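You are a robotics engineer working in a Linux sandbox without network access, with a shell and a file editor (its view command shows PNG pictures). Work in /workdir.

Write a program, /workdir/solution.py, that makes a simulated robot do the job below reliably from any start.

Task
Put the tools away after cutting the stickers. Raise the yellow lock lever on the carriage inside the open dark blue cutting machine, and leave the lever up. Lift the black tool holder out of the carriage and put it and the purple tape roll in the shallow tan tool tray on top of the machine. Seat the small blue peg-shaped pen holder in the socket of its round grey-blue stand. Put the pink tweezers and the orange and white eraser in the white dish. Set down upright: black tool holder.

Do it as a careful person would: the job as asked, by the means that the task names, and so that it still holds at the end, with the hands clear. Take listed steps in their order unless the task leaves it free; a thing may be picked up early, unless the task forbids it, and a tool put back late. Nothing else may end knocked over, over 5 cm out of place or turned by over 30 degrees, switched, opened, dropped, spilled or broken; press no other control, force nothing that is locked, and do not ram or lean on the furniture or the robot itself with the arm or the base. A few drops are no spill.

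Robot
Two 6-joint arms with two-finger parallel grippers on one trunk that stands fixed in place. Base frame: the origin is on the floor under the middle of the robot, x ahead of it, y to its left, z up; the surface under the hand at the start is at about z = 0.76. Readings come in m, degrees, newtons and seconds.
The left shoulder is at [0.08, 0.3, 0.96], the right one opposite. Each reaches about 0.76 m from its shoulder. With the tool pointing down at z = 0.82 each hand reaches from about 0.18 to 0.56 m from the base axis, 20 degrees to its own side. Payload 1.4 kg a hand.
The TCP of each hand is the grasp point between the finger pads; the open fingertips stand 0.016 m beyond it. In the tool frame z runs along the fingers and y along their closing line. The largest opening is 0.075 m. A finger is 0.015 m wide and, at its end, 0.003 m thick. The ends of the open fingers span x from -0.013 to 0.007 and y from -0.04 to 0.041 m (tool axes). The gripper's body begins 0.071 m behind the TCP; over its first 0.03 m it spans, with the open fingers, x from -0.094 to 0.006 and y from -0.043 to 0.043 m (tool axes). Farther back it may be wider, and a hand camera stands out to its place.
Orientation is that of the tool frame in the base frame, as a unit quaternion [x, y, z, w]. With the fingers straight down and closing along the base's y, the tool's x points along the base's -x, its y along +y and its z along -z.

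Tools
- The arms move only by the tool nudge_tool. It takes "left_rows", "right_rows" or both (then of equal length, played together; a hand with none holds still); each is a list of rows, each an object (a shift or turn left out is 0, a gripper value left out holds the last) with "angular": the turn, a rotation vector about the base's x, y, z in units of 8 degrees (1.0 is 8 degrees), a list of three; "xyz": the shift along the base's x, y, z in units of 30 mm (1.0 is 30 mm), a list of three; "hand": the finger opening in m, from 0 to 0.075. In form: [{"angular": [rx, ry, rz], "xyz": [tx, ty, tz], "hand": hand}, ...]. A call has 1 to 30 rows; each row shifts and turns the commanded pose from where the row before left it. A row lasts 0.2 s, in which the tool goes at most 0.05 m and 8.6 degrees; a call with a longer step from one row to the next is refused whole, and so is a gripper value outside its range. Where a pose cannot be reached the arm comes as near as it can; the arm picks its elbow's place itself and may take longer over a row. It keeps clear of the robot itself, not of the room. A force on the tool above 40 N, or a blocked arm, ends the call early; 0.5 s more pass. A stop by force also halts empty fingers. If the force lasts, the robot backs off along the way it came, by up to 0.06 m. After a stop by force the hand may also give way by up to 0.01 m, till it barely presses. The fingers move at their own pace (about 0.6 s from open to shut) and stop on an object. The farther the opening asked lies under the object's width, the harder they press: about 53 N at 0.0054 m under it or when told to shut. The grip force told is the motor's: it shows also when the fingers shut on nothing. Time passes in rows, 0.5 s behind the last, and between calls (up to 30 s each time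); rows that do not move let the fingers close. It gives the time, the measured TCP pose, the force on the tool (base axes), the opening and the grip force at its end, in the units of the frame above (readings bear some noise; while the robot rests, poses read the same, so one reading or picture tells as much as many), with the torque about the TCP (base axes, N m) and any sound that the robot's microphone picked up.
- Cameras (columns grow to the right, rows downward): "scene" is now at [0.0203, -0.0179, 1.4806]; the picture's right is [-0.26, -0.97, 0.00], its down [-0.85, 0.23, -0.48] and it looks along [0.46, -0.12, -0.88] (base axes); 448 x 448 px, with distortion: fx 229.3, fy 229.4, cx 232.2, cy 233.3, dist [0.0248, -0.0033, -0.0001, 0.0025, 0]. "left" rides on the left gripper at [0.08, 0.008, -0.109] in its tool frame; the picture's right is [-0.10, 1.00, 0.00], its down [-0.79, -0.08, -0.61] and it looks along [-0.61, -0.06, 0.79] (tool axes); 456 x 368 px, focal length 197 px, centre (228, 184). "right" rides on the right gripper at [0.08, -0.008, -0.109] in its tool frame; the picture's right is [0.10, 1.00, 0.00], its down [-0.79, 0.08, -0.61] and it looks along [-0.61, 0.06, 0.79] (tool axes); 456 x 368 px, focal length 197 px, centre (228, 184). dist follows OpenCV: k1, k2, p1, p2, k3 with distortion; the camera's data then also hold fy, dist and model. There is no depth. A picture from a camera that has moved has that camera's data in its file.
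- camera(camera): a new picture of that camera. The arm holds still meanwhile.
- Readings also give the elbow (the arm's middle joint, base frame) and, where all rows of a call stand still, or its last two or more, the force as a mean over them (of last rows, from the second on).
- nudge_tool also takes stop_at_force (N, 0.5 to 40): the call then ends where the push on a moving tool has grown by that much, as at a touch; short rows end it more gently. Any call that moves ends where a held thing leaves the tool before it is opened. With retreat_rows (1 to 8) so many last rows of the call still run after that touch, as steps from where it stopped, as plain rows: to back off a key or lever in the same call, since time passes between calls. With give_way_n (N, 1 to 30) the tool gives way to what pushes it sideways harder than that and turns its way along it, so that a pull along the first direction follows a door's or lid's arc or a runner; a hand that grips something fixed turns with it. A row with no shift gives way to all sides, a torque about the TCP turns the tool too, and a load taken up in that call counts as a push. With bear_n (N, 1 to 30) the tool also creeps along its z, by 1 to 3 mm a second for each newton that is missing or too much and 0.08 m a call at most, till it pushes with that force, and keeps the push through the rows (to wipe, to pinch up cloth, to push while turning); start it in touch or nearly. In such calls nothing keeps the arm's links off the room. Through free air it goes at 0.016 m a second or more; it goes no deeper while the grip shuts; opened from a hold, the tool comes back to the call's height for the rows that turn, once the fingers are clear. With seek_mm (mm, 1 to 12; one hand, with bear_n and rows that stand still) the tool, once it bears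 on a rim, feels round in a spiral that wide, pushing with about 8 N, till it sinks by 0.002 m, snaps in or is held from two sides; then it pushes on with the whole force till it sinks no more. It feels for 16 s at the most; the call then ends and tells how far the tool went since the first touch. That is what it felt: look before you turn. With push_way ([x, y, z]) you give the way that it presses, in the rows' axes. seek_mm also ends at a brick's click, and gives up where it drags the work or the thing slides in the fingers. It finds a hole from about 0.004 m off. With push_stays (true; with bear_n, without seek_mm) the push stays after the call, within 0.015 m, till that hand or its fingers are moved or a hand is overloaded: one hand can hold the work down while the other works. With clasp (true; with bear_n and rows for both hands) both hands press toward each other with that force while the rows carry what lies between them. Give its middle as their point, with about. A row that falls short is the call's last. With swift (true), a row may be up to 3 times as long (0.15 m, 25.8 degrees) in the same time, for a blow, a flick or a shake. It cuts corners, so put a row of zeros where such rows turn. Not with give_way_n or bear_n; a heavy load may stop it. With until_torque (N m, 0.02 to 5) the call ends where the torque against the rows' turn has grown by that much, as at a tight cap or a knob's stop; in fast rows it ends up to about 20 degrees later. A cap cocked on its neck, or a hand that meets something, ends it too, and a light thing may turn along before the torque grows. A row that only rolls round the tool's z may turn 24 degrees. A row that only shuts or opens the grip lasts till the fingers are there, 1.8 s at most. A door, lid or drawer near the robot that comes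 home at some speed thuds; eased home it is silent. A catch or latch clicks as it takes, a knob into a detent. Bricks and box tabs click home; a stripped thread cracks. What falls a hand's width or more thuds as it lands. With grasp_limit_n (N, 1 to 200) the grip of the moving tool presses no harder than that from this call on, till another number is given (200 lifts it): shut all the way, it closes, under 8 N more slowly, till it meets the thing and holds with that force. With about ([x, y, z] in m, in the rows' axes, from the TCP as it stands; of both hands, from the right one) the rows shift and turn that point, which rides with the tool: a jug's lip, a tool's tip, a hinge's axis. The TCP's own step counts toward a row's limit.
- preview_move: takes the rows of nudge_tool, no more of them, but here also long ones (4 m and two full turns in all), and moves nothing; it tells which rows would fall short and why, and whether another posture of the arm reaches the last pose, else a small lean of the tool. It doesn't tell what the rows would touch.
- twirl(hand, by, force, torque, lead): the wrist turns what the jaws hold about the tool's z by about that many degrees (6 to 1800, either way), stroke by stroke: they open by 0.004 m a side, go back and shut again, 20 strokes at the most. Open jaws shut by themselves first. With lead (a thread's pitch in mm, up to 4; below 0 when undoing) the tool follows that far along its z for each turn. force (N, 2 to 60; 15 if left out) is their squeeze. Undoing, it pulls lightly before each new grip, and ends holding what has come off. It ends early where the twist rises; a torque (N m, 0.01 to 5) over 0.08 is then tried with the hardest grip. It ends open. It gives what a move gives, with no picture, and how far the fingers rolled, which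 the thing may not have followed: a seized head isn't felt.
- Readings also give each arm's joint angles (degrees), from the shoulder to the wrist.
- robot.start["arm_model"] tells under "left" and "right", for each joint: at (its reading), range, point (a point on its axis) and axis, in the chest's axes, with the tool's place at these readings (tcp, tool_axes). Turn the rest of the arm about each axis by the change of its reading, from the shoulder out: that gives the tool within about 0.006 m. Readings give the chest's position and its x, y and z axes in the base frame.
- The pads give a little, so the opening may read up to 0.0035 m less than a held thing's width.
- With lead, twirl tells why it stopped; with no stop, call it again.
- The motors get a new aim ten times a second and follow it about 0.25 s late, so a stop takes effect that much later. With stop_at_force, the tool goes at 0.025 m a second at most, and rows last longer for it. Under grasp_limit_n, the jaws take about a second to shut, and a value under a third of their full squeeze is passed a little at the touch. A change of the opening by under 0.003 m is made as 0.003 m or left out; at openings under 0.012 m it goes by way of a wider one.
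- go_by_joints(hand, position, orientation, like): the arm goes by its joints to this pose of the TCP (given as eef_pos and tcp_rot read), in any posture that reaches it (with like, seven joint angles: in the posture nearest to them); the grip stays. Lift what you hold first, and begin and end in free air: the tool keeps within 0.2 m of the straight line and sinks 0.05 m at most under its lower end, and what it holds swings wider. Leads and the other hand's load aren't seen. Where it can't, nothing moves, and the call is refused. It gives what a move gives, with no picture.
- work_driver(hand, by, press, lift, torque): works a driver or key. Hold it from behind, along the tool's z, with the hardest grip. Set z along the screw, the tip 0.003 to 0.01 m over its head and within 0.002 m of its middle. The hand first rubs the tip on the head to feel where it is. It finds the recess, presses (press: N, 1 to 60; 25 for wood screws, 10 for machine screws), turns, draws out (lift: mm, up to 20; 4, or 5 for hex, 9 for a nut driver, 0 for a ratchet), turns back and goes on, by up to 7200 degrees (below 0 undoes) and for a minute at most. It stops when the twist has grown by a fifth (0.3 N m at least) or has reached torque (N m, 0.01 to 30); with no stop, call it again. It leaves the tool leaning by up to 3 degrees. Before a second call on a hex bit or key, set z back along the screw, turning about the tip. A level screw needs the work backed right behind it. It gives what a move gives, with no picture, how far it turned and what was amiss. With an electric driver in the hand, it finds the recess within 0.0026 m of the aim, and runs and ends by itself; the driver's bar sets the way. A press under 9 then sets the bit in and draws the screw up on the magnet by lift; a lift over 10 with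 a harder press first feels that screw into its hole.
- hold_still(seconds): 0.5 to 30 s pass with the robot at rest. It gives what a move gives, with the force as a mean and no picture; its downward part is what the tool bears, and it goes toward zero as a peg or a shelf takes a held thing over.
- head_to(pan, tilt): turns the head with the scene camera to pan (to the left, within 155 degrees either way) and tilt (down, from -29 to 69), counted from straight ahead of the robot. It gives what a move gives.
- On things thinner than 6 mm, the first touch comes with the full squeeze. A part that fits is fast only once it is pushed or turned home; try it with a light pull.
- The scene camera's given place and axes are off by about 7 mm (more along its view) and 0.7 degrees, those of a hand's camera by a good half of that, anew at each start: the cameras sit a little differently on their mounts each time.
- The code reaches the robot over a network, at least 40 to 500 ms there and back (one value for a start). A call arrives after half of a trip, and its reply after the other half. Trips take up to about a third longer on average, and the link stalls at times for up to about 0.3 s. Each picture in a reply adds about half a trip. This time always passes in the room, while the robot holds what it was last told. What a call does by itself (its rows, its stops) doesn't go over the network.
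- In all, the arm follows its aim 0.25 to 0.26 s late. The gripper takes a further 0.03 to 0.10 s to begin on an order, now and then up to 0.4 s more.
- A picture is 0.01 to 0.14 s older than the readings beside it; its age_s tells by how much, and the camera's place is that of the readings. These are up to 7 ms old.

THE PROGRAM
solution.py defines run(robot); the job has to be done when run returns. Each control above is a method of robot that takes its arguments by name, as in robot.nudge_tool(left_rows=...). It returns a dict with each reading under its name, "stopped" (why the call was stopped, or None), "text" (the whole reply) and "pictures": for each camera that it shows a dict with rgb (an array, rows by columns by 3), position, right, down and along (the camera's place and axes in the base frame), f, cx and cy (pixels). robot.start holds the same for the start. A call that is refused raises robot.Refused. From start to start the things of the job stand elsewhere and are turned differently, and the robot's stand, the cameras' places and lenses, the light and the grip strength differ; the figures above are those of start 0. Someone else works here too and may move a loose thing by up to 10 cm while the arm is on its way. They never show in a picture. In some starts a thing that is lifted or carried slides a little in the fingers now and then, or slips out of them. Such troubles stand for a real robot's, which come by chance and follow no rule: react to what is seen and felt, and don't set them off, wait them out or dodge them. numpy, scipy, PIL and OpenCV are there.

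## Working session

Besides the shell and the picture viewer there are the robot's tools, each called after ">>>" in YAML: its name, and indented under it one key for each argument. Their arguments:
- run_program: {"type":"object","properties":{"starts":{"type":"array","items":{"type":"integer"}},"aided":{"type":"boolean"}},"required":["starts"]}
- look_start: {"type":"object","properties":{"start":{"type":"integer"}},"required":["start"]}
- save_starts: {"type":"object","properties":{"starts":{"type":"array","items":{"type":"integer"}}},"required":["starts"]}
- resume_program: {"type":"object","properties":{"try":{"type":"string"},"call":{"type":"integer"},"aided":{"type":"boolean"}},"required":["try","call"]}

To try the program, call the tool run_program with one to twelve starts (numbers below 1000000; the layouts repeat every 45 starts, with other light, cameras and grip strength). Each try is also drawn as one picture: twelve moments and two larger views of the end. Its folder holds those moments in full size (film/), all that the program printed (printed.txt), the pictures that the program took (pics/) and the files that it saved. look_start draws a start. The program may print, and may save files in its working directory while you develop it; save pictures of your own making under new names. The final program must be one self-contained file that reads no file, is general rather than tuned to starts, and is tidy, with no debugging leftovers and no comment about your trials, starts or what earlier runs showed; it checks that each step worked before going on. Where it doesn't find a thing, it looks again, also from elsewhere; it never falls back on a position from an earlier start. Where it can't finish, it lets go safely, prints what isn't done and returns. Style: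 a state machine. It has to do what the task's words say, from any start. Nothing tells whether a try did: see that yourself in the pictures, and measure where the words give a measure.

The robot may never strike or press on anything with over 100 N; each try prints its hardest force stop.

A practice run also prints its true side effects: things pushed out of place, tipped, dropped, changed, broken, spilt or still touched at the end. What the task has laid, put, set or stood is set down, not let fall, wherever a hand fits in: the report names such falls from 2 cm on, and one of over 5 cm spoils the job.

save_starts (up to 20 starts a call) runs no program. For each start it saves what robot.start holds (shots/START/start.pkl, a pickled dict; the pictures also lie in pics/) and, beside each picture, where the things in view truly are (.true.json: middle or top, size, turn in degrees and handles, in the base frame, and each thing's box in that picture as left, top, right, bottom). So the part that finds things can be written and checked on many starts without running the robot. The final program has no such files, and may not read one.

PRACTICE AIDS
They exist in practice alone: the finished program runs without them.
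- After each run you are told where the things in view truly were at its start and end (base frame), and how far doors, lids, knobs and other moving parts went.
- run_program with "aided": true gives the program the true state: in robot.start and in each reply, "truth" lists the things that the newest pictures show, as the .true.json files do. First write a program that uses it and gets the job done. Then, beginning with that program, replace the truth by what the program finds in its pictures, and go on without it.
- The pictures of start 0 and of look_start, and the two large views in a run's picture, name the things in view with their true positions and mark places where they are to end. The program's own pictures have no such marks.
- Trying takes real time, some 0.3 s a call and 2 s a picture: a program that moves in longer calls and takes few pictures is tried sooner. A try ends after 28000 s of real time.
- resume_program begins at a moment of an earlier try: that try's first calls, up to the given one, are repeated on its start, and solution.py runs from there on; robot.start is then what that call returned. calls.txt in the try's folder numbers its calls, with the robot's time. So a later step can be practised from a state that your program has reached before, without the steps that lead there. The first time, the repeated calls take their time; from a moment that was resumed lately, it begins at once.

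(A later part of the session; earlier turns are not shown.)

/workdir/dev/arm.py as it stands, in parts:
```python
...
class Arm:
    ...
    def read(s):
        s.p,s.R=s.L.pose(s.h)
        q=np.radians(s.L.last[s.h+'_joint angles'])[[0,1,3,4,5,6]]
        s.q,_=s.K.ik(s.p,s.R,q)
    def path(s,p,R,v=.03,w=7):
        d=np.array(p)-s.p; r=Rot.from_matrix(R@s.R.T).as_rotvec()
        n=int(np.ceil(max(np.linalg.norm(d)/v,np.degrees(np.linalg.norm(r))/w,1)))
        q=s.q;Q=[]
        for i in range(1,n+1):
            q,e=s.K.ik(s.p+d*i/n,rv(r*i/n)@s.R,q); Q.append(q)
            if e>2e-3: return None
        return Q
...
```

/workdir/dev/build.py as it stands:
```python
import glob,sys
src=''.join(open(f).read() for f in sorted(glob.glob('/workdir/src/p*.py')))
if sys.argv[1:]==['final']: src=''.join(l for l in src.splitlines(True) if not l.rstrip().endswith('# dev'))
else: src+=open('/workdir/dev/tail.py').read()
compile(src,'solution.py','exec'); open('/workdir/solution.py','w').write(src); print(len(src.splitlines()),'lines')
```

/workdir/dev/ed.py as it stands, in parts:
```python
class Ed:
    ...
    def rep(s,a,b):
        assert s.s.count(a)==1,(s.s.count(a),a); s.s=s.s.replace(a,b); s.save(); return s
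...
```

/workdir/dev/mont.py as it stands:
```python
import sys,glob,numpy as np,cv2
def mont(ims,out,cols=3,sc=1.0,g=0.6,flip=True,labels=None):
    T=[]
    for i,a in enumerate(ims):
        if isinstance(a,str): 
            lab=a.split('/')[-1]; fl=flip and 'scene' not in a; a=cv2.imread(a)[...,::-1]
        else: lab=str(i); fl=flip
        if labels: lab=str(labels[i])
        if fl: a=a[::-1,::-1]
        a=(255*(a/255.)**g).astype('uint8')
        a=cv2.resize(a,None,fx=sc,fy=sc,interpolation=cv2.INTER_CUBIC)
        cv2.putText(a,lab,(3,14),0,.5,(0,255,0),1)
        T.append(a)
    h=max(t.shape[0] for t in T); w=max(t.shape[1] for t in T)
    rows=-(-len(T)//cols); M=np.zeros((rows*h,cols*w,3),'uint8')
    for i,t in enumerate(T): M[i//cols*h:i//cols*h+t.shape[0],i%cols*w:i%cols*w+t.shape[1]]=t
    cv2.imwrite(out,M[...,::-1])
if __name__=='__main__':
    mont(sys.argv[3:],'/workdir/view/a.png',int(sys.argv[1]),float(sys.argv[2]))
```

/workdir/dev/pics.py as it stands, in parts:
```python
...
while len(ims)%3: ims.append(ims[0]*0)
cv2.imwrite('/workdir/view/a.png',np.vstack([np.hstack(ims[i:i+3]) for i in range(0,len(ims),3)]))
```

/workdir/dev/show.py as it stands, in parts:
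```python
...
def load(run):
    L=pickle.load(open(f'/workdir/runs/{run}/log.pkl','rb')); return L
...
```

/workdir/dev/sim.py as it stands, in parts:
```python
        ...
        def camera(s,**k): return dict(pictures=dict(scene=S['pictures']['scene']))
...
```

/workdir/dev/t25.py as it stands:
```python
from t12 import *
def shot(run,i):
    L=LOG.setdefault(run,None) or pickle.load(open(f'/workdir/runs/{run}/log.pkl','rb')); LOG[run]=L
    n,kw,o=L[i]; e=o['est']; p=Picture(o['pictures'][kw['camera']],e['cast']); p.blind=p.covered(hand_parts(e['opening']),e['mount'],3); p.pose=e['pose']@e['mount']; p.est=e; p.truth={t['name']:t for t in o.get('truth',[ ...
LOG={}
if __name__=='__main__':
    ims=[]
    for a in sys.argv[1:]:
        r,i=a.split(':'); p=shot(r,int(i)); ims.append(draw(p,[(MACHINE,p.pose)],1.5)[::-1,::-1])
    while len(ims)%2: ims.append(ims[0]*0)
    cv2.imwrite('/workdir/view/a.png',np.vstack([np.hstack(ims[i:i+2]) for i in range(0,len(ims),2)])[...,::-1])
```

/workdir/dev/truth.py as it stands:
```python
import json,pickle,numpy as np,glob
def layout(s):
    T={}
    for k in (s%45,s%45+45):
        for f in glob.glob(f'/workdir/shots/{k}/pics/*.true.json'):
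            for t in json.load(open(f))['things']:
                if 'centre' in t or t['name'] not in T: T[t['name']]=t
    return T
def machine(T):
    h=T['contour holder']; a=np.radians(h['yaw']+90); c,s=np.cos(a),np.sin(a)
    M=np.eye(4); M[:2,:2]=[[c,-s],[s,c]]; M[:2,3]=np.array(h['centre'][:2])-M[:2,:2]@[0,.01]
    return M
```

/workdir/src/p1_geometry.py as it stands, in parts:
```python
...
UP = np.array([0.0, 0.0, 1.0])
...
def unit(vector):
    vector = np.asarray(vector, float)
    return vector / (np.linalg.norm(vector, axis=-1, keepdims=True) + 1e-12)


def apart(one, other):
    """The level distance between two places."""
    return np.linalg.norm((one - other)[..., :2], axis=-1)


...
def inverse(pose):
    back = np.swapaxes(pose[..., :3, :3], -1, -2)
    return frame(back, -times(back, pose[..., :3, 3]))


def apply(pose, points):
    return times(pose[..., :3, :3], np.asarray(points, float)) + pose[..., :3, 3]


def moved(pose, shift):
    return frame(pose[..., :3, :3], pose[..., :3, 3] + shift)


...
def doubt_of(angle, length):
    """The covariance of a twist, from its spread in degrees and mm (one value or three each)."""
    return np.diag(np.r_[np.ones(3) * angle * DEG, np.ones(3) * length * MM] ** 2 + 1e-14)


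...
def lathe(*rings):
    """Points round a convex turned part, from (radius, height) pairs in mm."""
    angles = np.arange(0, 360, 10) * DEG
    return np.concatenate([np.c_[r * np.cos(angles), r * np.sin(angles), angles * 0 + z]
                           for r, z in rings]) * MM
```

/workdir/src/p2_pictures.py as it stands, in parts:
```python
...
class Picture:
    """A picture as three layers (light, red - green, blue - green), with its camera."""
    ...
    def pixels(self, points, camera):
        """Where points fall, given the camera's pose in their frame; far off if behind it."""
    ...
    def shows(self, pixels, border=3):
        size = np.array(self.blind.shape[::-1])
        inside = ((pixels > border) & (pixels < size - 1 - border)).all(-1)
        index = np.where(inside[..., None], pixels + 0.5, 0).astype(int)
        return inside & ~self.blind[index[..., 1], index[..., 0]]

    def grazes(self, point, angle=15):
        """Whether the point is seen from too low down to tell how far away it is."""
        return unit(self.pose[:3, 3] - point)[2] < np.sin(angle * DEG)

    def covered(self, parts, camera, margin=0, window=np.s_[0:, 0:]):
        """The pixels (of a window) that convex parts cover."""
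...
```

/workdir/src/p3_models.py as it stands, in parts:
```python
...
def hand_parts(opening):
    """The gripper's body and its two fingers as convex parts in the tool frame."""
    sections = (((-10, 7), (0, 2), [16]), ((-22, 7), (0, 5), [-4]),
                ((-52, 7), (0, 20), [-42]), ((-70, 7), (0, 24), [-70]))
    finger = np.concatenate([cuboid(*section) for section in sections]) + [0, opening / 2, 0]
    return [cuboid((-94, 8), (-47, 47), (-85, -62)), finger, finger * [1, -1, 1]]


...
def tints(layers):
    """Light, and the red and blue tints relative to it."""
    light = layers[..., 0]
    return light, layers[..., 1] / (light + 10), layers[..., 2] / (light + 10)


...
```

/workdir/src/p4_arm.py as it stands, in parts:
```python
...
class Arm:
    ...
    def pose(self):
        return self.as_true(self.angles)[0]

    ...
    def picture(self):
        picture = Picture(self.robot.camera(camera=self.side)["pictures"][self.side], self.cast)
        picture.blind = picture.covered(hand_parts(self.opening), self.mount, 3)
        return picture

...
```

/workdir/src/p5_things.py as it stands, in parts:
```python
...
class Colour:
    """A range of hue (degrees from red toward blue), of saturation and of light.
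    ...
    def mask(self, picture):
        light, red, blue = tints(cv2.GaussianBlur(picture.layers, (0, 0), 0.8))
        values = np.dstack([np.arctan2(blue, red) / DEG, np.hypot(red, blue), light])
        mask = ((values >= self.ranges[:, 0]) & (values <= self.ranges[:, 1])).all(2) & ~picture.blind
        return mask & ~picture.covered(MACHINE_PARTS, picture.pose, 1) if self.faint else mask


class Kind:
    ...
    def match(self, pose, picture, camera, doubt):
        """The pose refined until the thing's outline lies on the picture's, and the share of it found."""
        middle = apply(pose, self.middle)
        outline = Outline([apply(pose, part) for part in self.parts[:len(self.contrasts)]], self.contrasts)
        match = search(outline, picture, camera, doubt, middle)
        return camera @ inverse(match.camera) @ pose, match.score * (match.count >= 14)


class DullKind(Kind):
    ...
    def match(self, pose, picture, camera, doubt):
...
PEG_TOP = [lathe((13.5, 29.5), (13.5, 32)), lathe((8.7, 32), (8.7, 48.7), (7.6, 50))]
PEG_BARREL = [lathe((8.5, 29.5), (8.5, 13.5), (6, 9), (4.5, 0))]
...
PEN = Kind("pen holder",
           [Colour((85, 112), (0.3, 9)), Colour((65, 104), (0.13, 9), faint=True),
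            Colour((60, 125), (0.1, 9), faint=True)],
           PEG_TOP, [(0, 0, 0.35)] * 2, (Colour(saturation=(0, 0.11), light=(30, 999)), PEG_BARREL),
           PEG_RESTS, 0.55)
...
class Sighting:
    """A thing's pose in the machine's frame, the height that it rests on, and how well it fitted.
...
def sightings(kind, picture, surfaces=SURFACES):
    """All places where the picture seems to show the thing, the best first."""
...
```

```bash
cd /workdir && cat dev/t12.py | head -30; cat > dev/t71.py <<'EOF'
from t25 import *
import glob,os
# collect pictures of the resting, toppled pen
cases=[]
for d in sorted(glob.glob('/workdir/runs/0[123]*_start*/log.pkl')):
    r=d.split('/')[-2]
    if int(r[:3])<17 or not os.path.exists(d[:-7]+'out.txt') or 'LYING' not in open(d[:-7]+'out.txt').read(): continue
    L=LOG[r]=pickle.load(open(d,'rb'))
    for i,(n,kw,o) in enumerate(L):
        if n!='camera' or 'est' not in o or 'sure' not in o['est'] or o['est']['load']: continue
        t={t['name']:t for t in o.get('truth',[])}.get('pen holder')
        if not t or 'centre' not in t or t['tilt']<10: continue
        p=shot(r,i); c=apply(p.B,t['centre'])
        if np.linalg.norm(c-p.pose[:3,3])<.33 and p.shows(p.pixels(c[None],p.pose),0)[0]:
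            cases.append(dict(r=r,i=i,shot=o['pictures'][kw['camera']],est=o['est'],c=c,t=t))
    LOG.pop(r)
pickle.dump(cases,open('/workdir/dev/lying.pkl','wb'))
from collections import Counter
print(len(cases),Counter(c['r'] for c in cases)); print(Counter((c['t']['tilt'],round(c['c'][2]*1e3)) for c in cases))
EOF
cd dev && python build.py >/dev/null 2>&1; python t71.py
```

```text
from core import *
import time,types
K={'contour holder':HOLDER,'washi tape':TAPE,'pen holder':PEN,'craft tweezers':TWEEZERS,'eraser':ERASER,'holder stand':STAND,'sorting dish':DISH}
def world(s):
    T=layout(s); B=inverse(machine(T)); S=pickle.load(open(f'/workdir/shots/{s}/start.pkl','rb')); r=types.SimpleNamespace(start=S); A=[Arm(r,h) for h in('left','right')]
    for a in A: a.base=B
    th={}
    for n,k in K.items():
        t=T.get(n,{})
        if k is STAND: th[k]=Sighting(k,frame(origin=[-.239,.1,.76]),.76,1); continue
        if 'centre' not in t: continue
        P=B@frame(yawed(t['yaw']),[*t['centre'][:2],.804 if k is HOLDER else .76])
        if t['tilt']>45: P=P@frame(yawed(60))@frame(turn([0,73*DEG,0]),[-.024,0,.0043])
        th[k]=Sighting(k,P,.804 if k is HOLDER else .76,1)
    return A,th
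def desc(P): 
    z=P[:3,2]; h=np.degrees(np.arctan2(-P[0,1],P[1,1])); l=np.degrees(np.arctan2(z[:2]@[np.cos(h*DEG),np.sin(h*DEG)],-z[2])); return '%d/%d'%(h,l)+('/r%d'%np.degrees(np.arcsin(P[2,1])) if abs(P[2,1])>.05 else '')
if __name__=='__main__':
  for s in map(int,sys.argv[1:]):
    A,th=world(s); t0=time.time(); out=[]
    for k in (HOLDER,TAPE,PEN,TWEEZERS,ERASER):
        if k not in th or (k in(TWEEZERS,ERASER) and DISH not in th): out.append('-'); continue
        obs=lambda skip:FURNITURE+[block(*b,A[0].base) for b in ROBOT_STAND]+[p for o in th.values() if o.kind not in skip for p in prisms(o)]
        G=goals(k,th); o2=obs([k]+[TWEEZERS]*(k is ERASER)); pl=plan_grasp(A,th[k],G,obs([k]),o2)
        if pl is None: out.append(k.name+' NONE'); continue
        a=pl.arm; P=th[k].pose@pl.tool; c,Q=plan_release(a,pl.load,G,o2)
        out.append('%s%d %s(%.0f)>%s(%.0f)'%(a.side[0],(SLEEVE_GRIPS if k is HOLDER else GRIPS[k]).index(pl.load.grip),desc(P),rate(a,P[None],pl.load.grip.opening,obs([k]))[0],desc(Q),c)+(' z%.0f'%((Q@pl.load.pose)[2,3]*1e3) if k in(ERASER,TWEEZERS) else '')); th[k]=Sighting(k,Q@pl.load.pose,.76,1)
    print(s,' | '.join(out),'%.0fs'%(time.time()-t0),flush=True)
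149 Counter({'031_start25': 35, '031_start1': 28, '031_start12': 19, '031_start34': 16, '029_start38': 10, '027_start38': 9, '025_start34': 6, '020_start2': 5, '021_start2': 5, '024_start31': 4, '018_start17': 3, '020_start23': 3, '025_start32': 3, '028_start23': 3})
Counter({(73, 772): 89, (104, 774): 40, (174, 786): 13, (180, 785): 4, (89, 774): 2, (100, 777): 1})
```

```bash
cd /workdir/dev && cat > t72.py <<'EOF'
from core import *
import sys
C=pickle.load(open('/workdir/dev/lying.pkl','rb'))
def pic(c):
    e=c['est']; p=Picture(c['shot'],e['cast']); p.blind=p.covered(hand_parts(e['opening']),e['mount'],3); p.pose=e['pose']@e['mount']; p.sure=e['sure']; return p
def crop(c,S=(),size=170,txt=''):
    p=pic(c); u=p.pixels(c['c'][None],p.pose)[0]; r=max(.04*197/np.linalg.norm(c['c']-p.pose[:3,3]),10); k=size/2/r
    im=(255*(np.clip(np.asarray(c['shot']['rgb'])/c['est']['cast'],0,255)/255.)**.7).astype('uint8')
    M=np.array([[-k,0,size/2+k*u[0]],[0,-k,size/2+k*u[1]]]); im=cv2.warpAffine(im,M,(size,size),flags=cv2.INTER_CUBIC)
    for s,col in zip(S,((255,0,0),(0,255,0),(255,255,0))):
        if s is None: continue
        for part in s.kind.parts:
            px=p.pixels(apply(s.pose,part),p.pose)@M[:,:2].T+M[:,2]; cv2.polylines(im,[cv2.convexHull(np.round(px*8).astype(np.int32))],True,col,1,cv2.LINE_AA,3)
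    cv2.putText(im,txt,(2,11),0,.38,(255,255,0)); return im
def sheet(ims,n=8):
    while len(ims)%n: ims.append(ims[0]*0)
    cv2.imwrite('/workdir/view/a.png',np.vstack([np.hstack(ims[i:i+n]) for i in range(0,len(ims),n)])[...,::-1])
if __name__=='__main__':
    sheet([crop(c,txt='%d t%d'%(j,c['t']['tilt'])) for j,c in list(enumerate(C))[::3][:48]])
EOF
python t72.py
```

```text
(no output)
```

View /workdir/view/a.png

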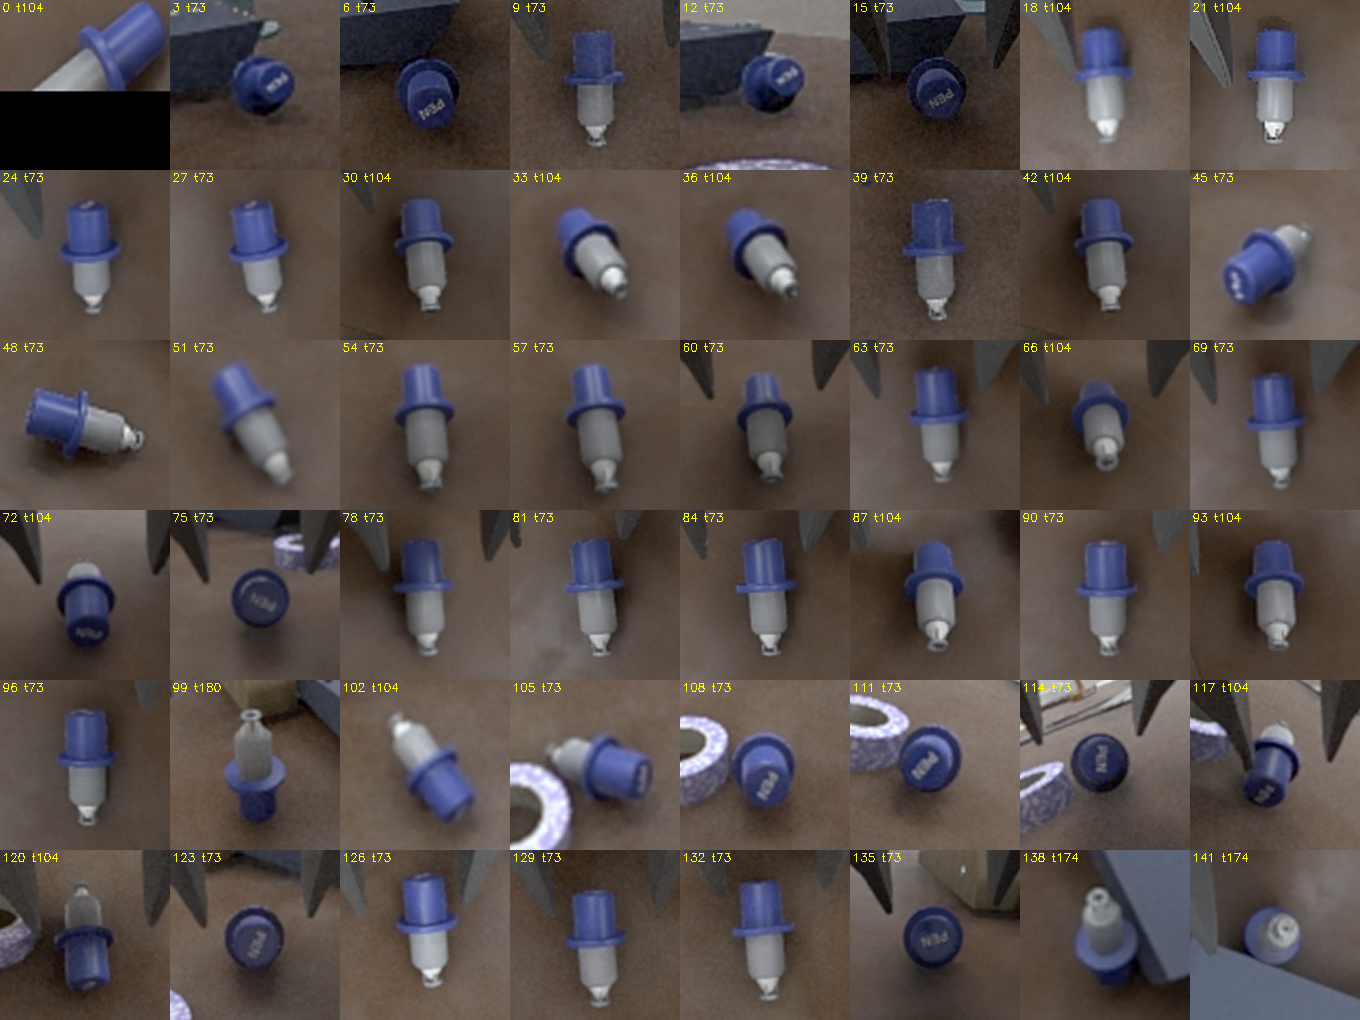

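```bash
cd /workdir/dev && cat core.py | head -20; cat > t73.py <<'EOF'
from t72 import *
import time
def tilt(s): return np.degrees(np.arccos(np.clip(s.pose[2,2],-1,1)))
def run(show=None):
    res=[]; t0=time.time()
    for j,c in enumerate(C):
        p=pic(c); S=[s for s in sightings(PEN,p) if apart(s.middle,c['c'])<.05]
        s=S[0] if S else None; al=unit((c['c']-p.pose[:3,3])*[1,1,0]); el=np.degrees(np.arcsin(unit(p.pose[:3,3]-c['c'])[2]))
        if s is None: res.append((j,el,np.nan,np.nan,np.nan,c['t']['tilt'],0,0,None)); continue
        e=(s.middle-c['c'])*1e3
        res.append((j,el,e@al,e@np.cross(UP,al),tilt(s),c['t']['tilt'],s.score,s.exact,s))
    A=np.array([r[:8] for r in res],float)
    ok=abs(A[:,4]-A[:,5])<17
    print('%.0fs'%(time.time()-t0),'none',np.isnan(A[:,2]).sum(),'wrong rest',(~ok).sum(),'exact',int(A[:,7].sum()))
    for lo,hi in((0,20),(20,30),(30,45),(45,91)):
        m=(A[:,1]>=lo)&(A[:,1]<hi); k=m&ok
        print(' el',lo,hi,'n',m.sum(),'wrong',(m&~ok).sum(),'exact',int(A[m,7].sum()),'along %.1f sd %.1f side sd %.1f'%(A[k,2].mean(),A[k,2].std(),A[k,3].std()) if k.any() else '')
    print(' wrong:',' '.join('%d(%d>%.0f,el%.0f)'%(r[0],r[5],r[4],r[1]) for r in A[~ok]))
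    print(' far:',' '.join('%d(%.1f,el%.0f)'%(r[0],r[2],r[1]) for r in A[ok&(np.hypot(A[:,2],A[:,3])>4)]))
    if show is not None:
        idx=np.nonzero(~ok|(np.hypot(A[:,2],A[:,3])>4))[0] if show=='bad' else show
        sheet([crop(C[j],[res[j][8]],txt='%d t%d>%.0f a%.1f %.2f%s'%(j,A[j,5],A[j,4],A[j,2],A[j,6],'*'*int(A[j,7]))) for j in idx[:48]])
    return res
if __name__=='__main__': run('bad')
EOF
export OMP_NUM_THREADS=1; python t73.py
```

```text
import glob,sys,pickle
sys.path.insert(0,'/workdir/dev')
for f in sorted(glob.glob('/workdir/src/p*.py')): exec(compile(open(f).read(),f,'exec'))
exec(open('/workdir/dev/tail.py').read())
from truth import layout,machine
from mont import mont
np.set_printoptions(precision=2,suppress=True,linewidth=170)
def views(run):
    L=pickle.load(open(run+'/log.pkl','rb')); V=[]; last=dict(L[0][2]); cast={}
    for i,(n,kw,o) in enumerate(L[1:]):
        last.update(o)
        if n=='camera':
            h=kw['camera']; raw=o['pictures'][h]; cast.setdefault(h,colour_cast(raw['rgb']))
            d=dict(h=h,raw=raw,pic=Picture(raw,cast[h]),tag=o.get('tag'),truth={t['name']:t for t in o.get('truth',[])},call=i+1)
            if h!='scene':
                d['tool']=frame(Rotation.from_quat(last[h+'_tcp_rot']).as_matrix(),last[h+'_eef_pos']); d['w']=last[h+'_gripper_width']; d['q']=np.radians(last[h+'_joint angles'])[[0,1,3,4,5,6]]
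            V.append(d)
    return V,L[0][2]
def rgb_of(pic):
    l,a,b=np.moveaxis(pic.layers,-1,0); g=l-(a+b)/3; return np.clip(np.dstack([g+a,g,g+b]),0,255)
73s none 1 wrong rest 27 exact 113
 el 0 20 n 8 wrong 2 exact 5 along 15.0 sd 11.4 side sd 1.9
 el 20 30 n 11 wrong 2 exact 10 along 4.3 sd 4.1 side sd 1.5
 el 30 45 n 15 wrong 3 exact 14 along 2.1 sd 1.7 side sd 1.0
 el 45 91 n 114 wrong 19 exact 84 along 0.2 sd 1.8 side sd 1.6
 wrong: 11(73>104,el16) 52(73>104,el50) 54(73>104,el50) 57(73>104,el50) 59(73>104,el49) 85(104>75,el52) 98(180>75,el52) 99(180>104,el36) 100(180>104,el34) 101(180>104,el22) 104(104>nan,el-1) 106(73>104,el36) 111(73>104,el26) 114(73>104,el15) 136(174>75,el47) 137(174>75,el54) 138(174>75,el53) 139(174>0,el54) 140(174>75,el50) 141(174>0,el81) 142(174>75,el53) 143(174>0,el87) 144(174>75,el51) 145(174>75,el54) 146(174>75,el54) 147(174>75,el53) 148(174>75,el54)
 far: 3(12.7,el17) 4(19.9,el10) 12(37.8,el9) 20(3.1,el40) 25(4.8,el85) 28(4.8,el87) 31(4.4,el52) 33(3.5,el52) 47(5.6,el18) 60(4.5,el40) 75(9.8,el22) 86(-1.1,el80) 103(9.4,el12) 109(9.0,el27) 113(10.4,el27) 128(-1.4,el82) 129(-4.2,el79) 135(4.4,el20)
```

View /workdir/view/a.png

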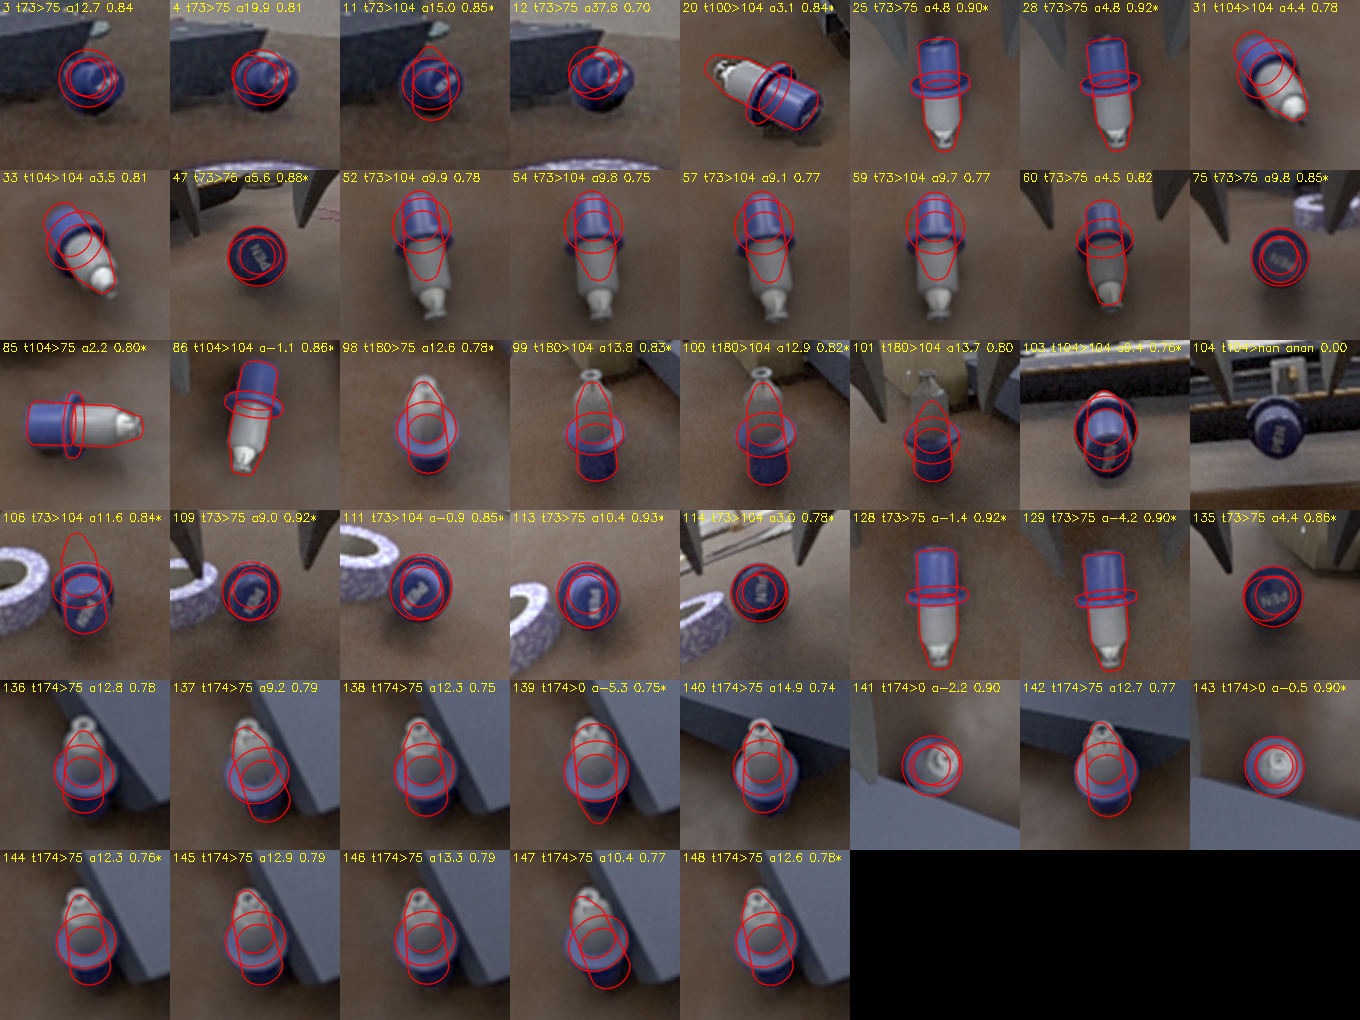

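```bash
cd /workdir && cp -r src src_bak8 && cd dev && cat > t74.py <<'EOF'
from t25 import *
import glob,os
cases=[]
for d in sorted(glob.glob('/workdir/runs/02[4-8]_start*/log.pkl')):
    r=d.split('/')[-2]
    L=LOG[r]=pickle.load(open(d,'rb')); n0=0
    for i,(n,kw,o) in enumerate(L):
        if n!='camera' or 'est' not in o or 'sure' not in o['est'] or o['est']['load']: continue
        t={t['name']:t for t in o.get('truth',[])}.get('pen holder')
        if not t or 'centre' not in t or t['tilt']>3 or t['centre'][2]>.7865: continue
        p=shot(r,i); c=apply(p.B,t['centre'])
        if np.linalg.norm(c-p.pose[:3,3])<.3 and p.shows(p.pixels(c[None],p.pose),12)[0] and not p.grazes(c,18) and n0<3:
            n0+=1; cases.append(dict(r=r,i=i,shot=o['pictures'][kw['camera']],est=o['est'],c=c,t=t))
    LOG.pop(r)
print(len(cases)); pickle.dump(cases,open('/workdir/dev/upright.pkl','wb'))
EOF
python t74.py; sed -i "s#^C=pickle.load(open('/workdir/dev/lying.pkl','rb'))#import os\nC=pickle.load(open('/workdir/dev/%s.pkl'%os.environ.get('SET','lying'),'rb'))#" t72.py; export OMP_NUM_THREADS=1; SET=upright python t73.py
cat > t75.py <<'EOF'
from t73 import *
# colours of barrel and table
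for c in C[::8]:
    p=pic(c); S=[s for s in sightings(PEN,p) if apart(s.middle,c['c'])<.005]
    if not S: continue
    cam=inverse(S[0].pose)@p.pose; top=p.covered(PEG_TOP,cam,2); b=p.covered([lathe((6,14),(6,28))],cam)&~top; halo=p.covered(PEN.parts,cam,5)&~p.covered(PEN.parts,cam,2)&~p.blind
    if b.sum()<20: continue
    T=np.dstack(tints(p.layers)); print(c['r'],'barrel',np.median(T[b],0),'table',np.median(T[halo],0),'blue',np.median(T[p.covered(PEG_TOP[1:],cam)],0))
EOF
python t75.py
```

```text
56
27s none 0 wrong rest 0 exact 55
 el 0 20 n 1 wrong 0 exact 0 along -4.0 sd 0.0 side sd 0.0
 el 20 30 n 4 wrong 0 exact 4 along -3.7 sd 0.4 side sd 1.2
 el 30 45 n 12 wrong 0 exact 12 along -0.7 sd 1.0 side sd 0.6
 el 45 91 n 39 wrong 0 exact 39 along 0.3 sd 0.4 side sd 0.4
 wrong: 
 far: 25(-4.1,el26) 27(-4.1,el21) 37(-4.0,el19)
018_start17 barrel [136.84  -0.02   0.04] table [50.77  0.22 -0.14] blue [74.59 -0.08  0.67]
020_start23 barrel [95.42 -0.01  0.04] table [53.42  0.14 -0.08] blue [67.64 -0.1   0.64]
024_start31 barrel [115.38  -0.02   0.04] table [58.7   0.22 -0.14] blue [54.53 -0.08  0.62]
025_start34 barrel [108.98  -0.03   0.06] table [43.95  0.18 -0.11] blue [62.08 -0.13  0.76]
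028_start23 barrel [86.28 -0.02  0.04] table [32.41  0.2  -0.12] blue [38.   -0.09  0.63]
029_start38 barrel [97.2  -0.01  0.03] table [50.07  0.19 -0.14] blue [58.77 -0.1   0.7 ]
031_start1 barrel [115.41  -0.02   0.04] table [57.    0.18 -0.12] blue [77.19 -0.08  0.56]
031_start12 barrel [102.19  -0.02   0.03] table [50.18  0.16 -0.09] blue [56.1  -0.09  0.6 ]
031_start12 barrel [94.34 -0.02  0.02] table [29.17  0.26 -0.17] blue [37.94 -0.05  0.51]
031_start12 barrel [89.34 -0.02  0.04] table [37.7   0.18 -0.11] blue [52.61 -0.1   0.68]
031_start25 barrel [94.75 -0.01  0.04] table [34.32  0.22 -0.13] blue [56.07 -0.08  0.68]
031_start25 barrel [49.51  0.03 -0.  ] table [30.15  0.23 -0.15] blue [35.45 -0.05  0.55]
```

```bash
cd /workdir && cat > /tmp/e1.py <<'EOF'
import sys; sys.path.insert(0,'dev')
from ed import Ed
e=Ed(5)
e.rep('PEG_RESTS = ((0, 0, False), (75, 5.4, True), (104, 20.8, True))','PEG_RESTS = ((0, 0, False), (73, 4.3, True), (104, 20.8, True), (180, 50, False))')
e.rep('PEG_TOP, [(0, 0, 0.35)] * 2, (Colour(saturation=(0, 0.11), light=(30, 999)), PEG_BARREL),','PEG_TOP, [(0, 0, 0.35), (0, 0, 0.35), (0.35, -0.1, 0.1)],\n           (Colour(saturation=(0, 0.11), light=(30, 999)), PEG_BARREL),')
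e.rep('''            expected = picture.covered(kind.trim[1], camera, window=window) & open_view & ~drawn
            score *= 1 - 0.4 * (expected & ~trim).sum() / (expected.sum() + 0.2 * blob.sum())
''','''            expected = picture.covered(kind.trim[1], camera, window=window) & open_view
            if kind is not PEN or camera[2, 3] > 0.03:
                expected &= ~drawn
            wrong = expected & ~trim | (kind is PEN) & drawn & ~expected & trim
            score *= 1 - 0.4 * wrong.sum() / ((expected | wrong).sum() + 0.2 * blob.sum())
''')
e.rep('''    exact = max(filter(None, (one.refined(picture) for one in rough if one.score > max(0.35, 0.6 * sighting.score))),
                key=lambda one: one.score, default=None)
    if exact:
        exact.score = (exact.score + sighting.score) / 2
    return exact or sighting
''','''    exact = []
    for one in rough:
        refined = one.score > max(0.35, 0.6 * sighting.score) and one.refined(picture)
        if refined:
            refined.score = (refined.score + one.score) / 2
            exact.append(refined)
    return max(exact, key=lambda one: one.score, default=sighting)
''')
EOF
cat dev/ed.py; python /tmp/e1.py; cd dev; export OMP_NUM_THREADS=1; (SET=upright python t73.py > /tmp/u.txt &) ; sleep 1; python t73.py; cat /tmp/u.txt
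```

```text
class Ed:
    def __init__(s,n):
        import glob; s.p=glob.glob(f'/workdir/src/p{n}_*.py')[0] if isinstance(n,int) else n; s.s=open(s.p).read()
    def rep(s,a,b):
        assert s.s.count(a)==1,(s.s.count(a),a); s.s=s.s.replace(a,b); s.save(); return s
    def between(s,a,b,new):
        i=s.s.index(a); j=s.s.index(b,i) if b else len(s.s); s.s=s.s[:i]+new+s.s[j:]; s.save(); return s
    def save(s): open(s.p,'w').write(s.s)
98s none 1 wrong rest 13 exact 133
 el 0 20 n 8 wrong 0 exact 4 along 13.7 sd 10.3 side sd 1.8
 el 20 30 n 11 wrong 0 exact 10 along 4.6 sd 4.1 side sd 1.9
 el 30 45 n 15 wrong 0 exact 14 along 1.2 sd 1.1 side sd 0.8
 el 45 91 n 114 wrong 12 exact 105 along 0.6 sd 1.4 side sd 1.2
 wrong: 21(104>73,el81) 30(104>73,el79) 33(104>73,el52) 34(104>73,el52) 36(104>73,el52) 42(104>73,el79) 85(104>73,el52) 86(104>73,el80) 104(104>nan,el-1) 137(174>73,el54) 139(174>73,el54) 146(174>73,el54) 148(174>73,el54)
 far: 3(13.1,el17) 4(19.3,el10) 11(10.1,el16) 12(37.5,el9) 25(4.3,el85) 28(4.5,el87) 47(5.8,el18) 75(9.7,el22) 103(4.3,el12) 109(8.6,el27) 111(11.0,el26) 113(9.9,el27) 114(14.7,el15) 128(-0.7,el82) 129(-3.1,el79) 135(4.9,el20)
43s none 0 wrong rest 1 exact 49
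 el 0 20 n 1 wrong 0 exact 0 along -4.0 sd 0.0 side sd 0.0
 el 20 30 n 4 wrong 0 exact 0 along -2.0 sd 3.3 side sd 1.1
 el 30 45 n 12 wrong 1 exact 10 along 0.7 sd 0.6 side sd 0.6
 el 45 91 n 39 wrong 0 exact 39 along 0.5 sd 0.4 side sd 0.4
 wrong: 47(0>73,el44)
 far: 27(-7.0,el21) 37(-4.0,el19)
```

View /workdir/view/a.png

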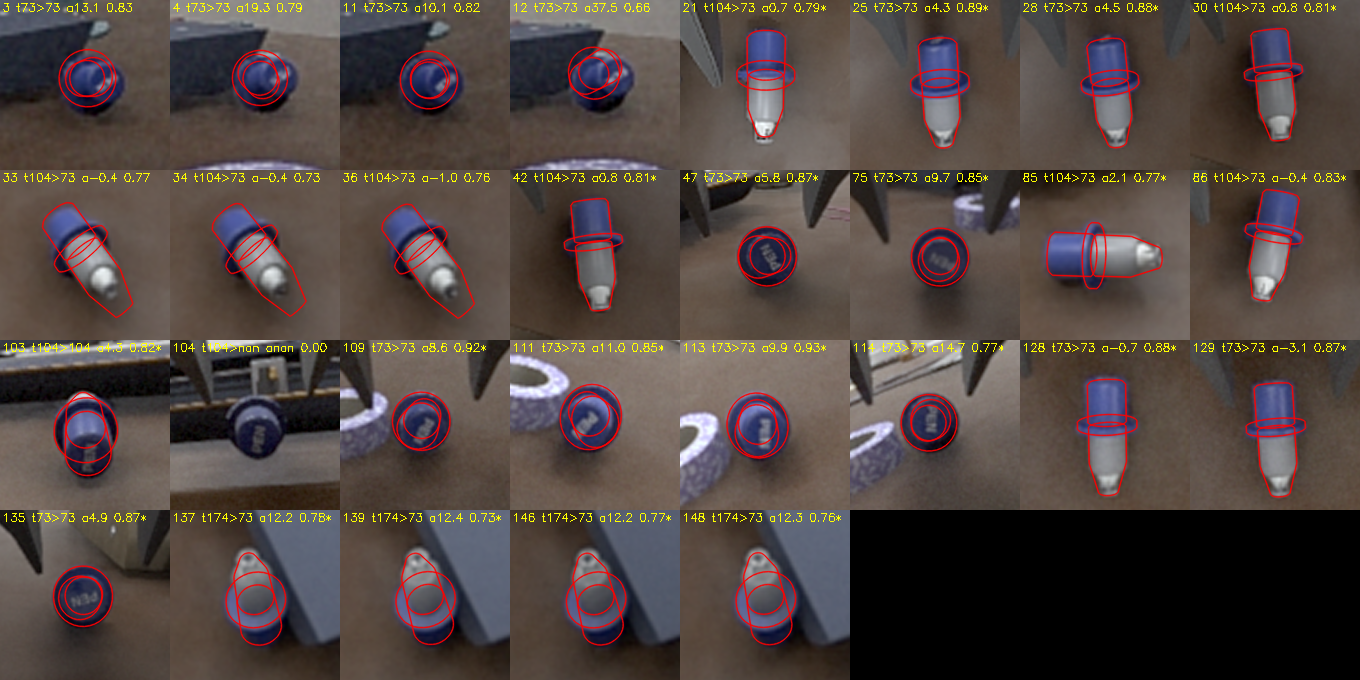

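```bash
cd /workdir/dev && cat > t76.py <<'EOF'
from t73 import *
import builtins
# all refined hypotheses per case
H=[]
orig=Sighting.refined
def spy(self,p):
    kind=self.kind; resting = moved(self.pose, (self.floor - apply(self.pose, kind.points)[:, 2].min()) * UP)
    doubt = doubt_of((0, 0, 3 * (not self.upright)), (6, 6, 1 if p.sure else 5))
    out=[self]
    for con in ([(0,0,.35)]*2,[(0,0,.35)]*2+[(.35,-.1,.1)]):
        kind.contrasts=con; P,sh=kind.match(resting,p,p.pose,doubt); out.append(Sighting(kind,P,self.floor,sh))
    cur.append(out); return out[-1] if out[-1].score>.7 else None
Sighting.refined=spy
for c in C:
    cur=[]; p=pic(c); sightings(PEN,p); H.append([[(s.pose,s.score) for s in o] for o in cur if apart(o[0].middle,c['c'])<.05])
pickle.dump(H,open('/tmp/H_%s.pkl'%os.environ.get('SET','lying'),'wb'))
EOF
export OMP_NUM_THREADS=1; (SET=upright python t76.py &) ; python t76.py
cat > t77.py <<'EOF'
from t73 import *
def colour_fit(pose,p,mode):
    cam=inverse(pose)@p.pose; light,red,blue=tints(cv2.GaussianBlur(p.layers,(0,0),.6))
    top,barrel=p.covered(PEG_TOP,cam),p.covered(PEG_BARREL,cam)
    if cam[2,3]>.03: barrel&=~top
    else: top&=~barrel
    near=p.covered(PEN.parts,cam,5)&~p.blind
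    B=np.clip(blue/.2-.5,0,1); G=np.clip(2-np.hypot(red,blue)/.07,0,1)
    top&=near; barrel&=near
    if mode==0: return (B[top].sum())/(top.sum()+B[near&~top].sum()+1e-9)
    if mode==1: return (B[top].sum()+G[barrel].sum())/(top.sum()+B[near&~top].sum()+barrel.sum()+G[near&~top&~barrel].sum()+1e-9)
    if mode==2: return (B[top].sum()+G[barrel].sum())/(top.sum()+B[near&~top].sum()+barrel.sum()+1e-9)
    if mode==3:
        X=p.layers[near]; lab=(top*1+barrel*2)[near]; X=X*[.35,1,1]
        tot=((X-X.mean(0))**2).sum(); return 1-sum(((X[lab==k]-X[lab==k].mean(0))**2).sum() for k in range(3) if (lab==k).any())/tot
for name in('lying','upright'):
    C=pickle.load(open(f'/workdir/dev/{name}.pkl','rb')); H=pickle.load(open(f'/tmp/H_{name}.pkl','rb')); R={}
    for j,(c,h) in enumerate(zip(C,H)):
        if not h: continue
        p=pic(c)
        if p.grazes(c['c'],15): continue
        t=np.array([np.degrees(np.arccos(np.clip(o[0][0][2,2],-1,1))) for o in h]); good=abs(t-c['t']['tilt'])<17
        for v in(1,2):
            for m in range(4):
                f=np.array([colour_fit(o[v][0],p,m) for o in h]); R.setdefault((v,m),[]).append((j,f[good].max(initial=0)-f[~good].max(initial=0),f.max()))
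    for k,r in R.items():
        r=np.array(r); print(name,k,'wrong',(r[:,1]<0).sum(),'margin<.02',(r[:,1]<.02).sum(),'median %.2f'%np.median(r[:,1]),'best med %.2f min %.2f'%(np.median(r[:,2]),r[:,2].min()),r[r[:,1]<0,0].astype(int))
EOF
python t77.py
```

```text
lying (1, 0) wrong 11 margin<.02 12 median 0.12 best med 0.84 min 0.44 [  1 136 137 138 139 140 144 145 146 147 148]
lying (1, 1) wrong 15 margin<.02 17 median 0.19 best med 0.81 min 0.46 [  1  21  30  42  85  86 136 137 138 139 144 145 146 147 148]
lying (1, 2) wrong 20 margin<.02 22 median 0.16 best med 0.83 min 0.51 [  1   2  17  18  20  21  30  42  85  86  92 136 137 138 139 144 145 146 147 148]
lying (1, 3) wrong 20 margin<.02 28 median 0.15 best med 0.72 min 0.36 [  3  11  15  46  47  74  75 105 106 107 108 109 111 113 114 116 122 135 136 146]
lying (2, 0) wrong 10 margin<.02 10 median 0.13 best med 0.83 min 0.43 [136 137 138 139 140 144 145 146 147 148]
lying (2, 1) wrong 14 margin<.02 19 median 0.18 best med 0.81 min 0.46 [ 30  42  85  86  92 136 137 138 139 144 145 146 147 148]
lying (2, 2) wrong 19 margin<.02 26 median 0.14 best med 0.83 min 0.51 [  1  17  18  19  30  42  85  86  92  93 136 137 138 139 144 145 146 147 148]
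lying (2, 3) wrong 22 margin<.02 29 median 0.16 best med 0.72 min 0.36 [  3   7  11  14  15  46  47  74  75 106 107 108 109 111 113 116 122 134 135 136 146 148]
upright (1, 0) wrong 0 margin<.02 0 median 0.17 best med 0.89 min 0.71 []
upright (1, 1) wrong 0 margin<.02 0 median 0.16 best med 0.78 min 0.55 []
upright (1, 2) wrong 0 margin<.02 0 median 0.15 best med 0.83 min 0.64 []
upright (1, 3) wrong 0 margin<.02 2 median 0.20 best med 0.72 min 0.50 []
upright (2, 0) wrong 0 margin<.02 0 median 0.17 best med 0.88 min 0.70 []
upright (2, 1) wrong 0 margin<.02 0 median 0.15 best med 0.77 min 0.55 []
upright (2, 2) wrong 0 margin<.02 0 median 0.15 best med 0.82 min 0.61 []
upright (2, 3) wrong 0 margin<.02 3 median 0.18 best med 0.72 min 0.49 []
```

```bash
cd /workdir/dev && cat > t77.py <<'EOF'
from t73 import *
def colour_fit(pose,p,mode):
    cam=inverse(pose)@p.pose; light,red,blue=tints(cv2.GaussianBlur(p.layers,(0,0),.6))
    top,barrel=p.covered(PEG_TOP,cam),p.covered(PEG_BARREL,cam)
    if cam[2,3]<.03: top&=~barrel
    near=p.covered(PEN.parts,cam,5)&~p.blind
    B=[np.clip(blue/.2-.5,0,1),np.clip(blue/.2-1,0,1),PEN.colours[0].mask(p)*1.,np.clip(blue/.15-1,0,1),(blue>.25)*1.][mode]
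    top&=near
    return (B[top].sum())/(top.sum()+B[near&~top].sum()+1e-9)
for name in('lying','upright'):
    C=pickle.load(open(f'/workdir/dev/{name}.pkl','rb')); H=pickle.load(open(f'/tmp/H_{name}.pkl','rb')); R={}
    for j,(c,h) in enumerate(zip(C,H)):
        if not h: continue
        p=pic(c)
        if p.grazes(c['c'],15): continue
        t=np.array([np.degrees(np.arccos(np.clip(o[0][0][2,2],-1,1))) for o in h]); good=abs(t-c['t']['tilt'])<17
        for m in range(5):
            f=np.array([colour_fit(o[1 if tt<10 else 2][0],p,m) for o,tt in zip(h,t)]); R.setdefault(m,[]).append((j,f[good].max(initial=0)-f[~good].max(initial=0),f.max()))
            if m==1 and j in(99,137,138,146): print(j,t,f,[round(o[2][1],2) for o in h],[round(o[0][1],2) for o in h])
    for k,r in R.items():
        r=np.array(r); print(name,k,'wrong',(r[:,1]<0).sum(),'margin<.02',(r[:,1]<.02).sum(),'median %.2f'%np.median(r[:,1]),'best med %.2f'%np.median(r[:,2]),np.sort(r[:,2])[:6],r[r[:,1]<0,0].astype(int))
EOF
python t77.py
```

```text
99 [ 73.  73. 104. 104. 180.] [0.58 0.28 0.64 0.16 0.77] [0.0, 0.0, np.float64(0.74), 0.0, np.float64(0.8)] [np.float64(0.62), np.float64(0.45), np.float64(0.71), np.float64(0.53), np.float64(0.75)]
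137 [  0.  73.  73. 104. 104. 180.] [0.33 0.45 0.1  0.44 0.18 0.53] [0.0, np.float64(0.78), 0.0, 0.0, 0.0, np.float64(0.77)] [np.float64(0.5), np.float64(0.6), np.float64(0.47), np.float64(0.61), np.float64(0.5), np.float64(0.67)]
138 [  0.  73.  73. 104. 104. 180.   0.  73.  73. 104. 104. 180.   0.  73.  73. 104. 104. 180.] [0.33 0.49 0.1  0.46 0.15 0.54 0.34 0.49 0.1  0.47 0.17 0.55 0.36 0.5  0.1  0.47 0.17 0.54] [0.0, np.float64(0.66), 0.0, 0.0, 0.0, np.float64(0.73), 0.0, np.float64(0.7), 0.0, 0.5, 0.0, np.float64(0.75), 0.0, 0.68, 0.0, 0.0, 0.0, np.float64(0.71)] [np.float64(0.48), np.float64(0.6), np.float64(0.47), np.float64(0.59), np.float64(0.5), np.float64(0.65), np.float64(0.45), np.float64(0.63), np.float64(0.48), np.float64(0.61), np.float64(0.5), np.float64(0.69), np.float64(0.52), np.float64(0.67), np.float64(0.5), np.float64(0.62), np.float64(0.49), np.float64(0.6)]
146 [  0.  73.  73. 104. 104. 180.] [0.36 0.46 0.1  0.45 0.17 0.55] [0.0, np.float64(0.77), 0.0, 0.0, 0.0, np.float64(0.68)] [np.float64(0.49), np.float64(0.59), np.float64(0.48), np.float64(0.58), np.float64(0.49), np.float64(0.62)]
lying 0 wrong 10 margin<.02 10 median 0.13 best med 0.83 [0.43 0.46 0.46 0.47 0.47 0.47] [136 137 138 139 140 144 145 146 147 148]
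lying 1 wrong 0 margin<.02 4 median 0.16 best med 0.84 [0.48 0.53 0.55 0.55 0.55 0.55] []
lying 2 wrong 12 margin<.02 20 median 0.14 best med 0.80 [0.46 0.48 0.51 0.51 0.51 0.51] [  7  11  14  71  72  74 107 114 117 121 123 133]
lying 3 wrong 8 margin<.02 9 median 0.14 best med 0.84 [0.46 0.46 0.46 0.47 0.47 0.48] [136 137 138 139 144 146 147 148]
lying 4 wrong 1 margin<.02 4 median 0.15 best med 0.85 [0.5  0.52 0.53 0.53 0.54 0.55] [136]
upright 0 wrong 0 margin<.02 0 median 0.18 best med 0.89 [0.71 0.71 0.72 0.76 0.79 0.79] []
upright 1 wrong 4 margin<.02 8 median 0.09 best med 0.81 [0.62 0.62 0.65 0.66 0.68 0.68] [26 44 46 47]
upright 2 wrong 9 margin<.02 14 median 0.07 best med 0.81 [0.62 0.63 0.66 0.67 0.67 0.69] [ 3  5 22 26 31 43 44 46 47]
upright 3 wrong 0 margin<.02 0 median 0.16 best med 0.88 [0.68 0.69 0.72 0.73 0.76 0.8 ] []
upright 4 wrong 0 margin<.02 0 median 0.14 best med 0.87 [0.66 0.67 0.69 0.72 0.76 0.77] []
```

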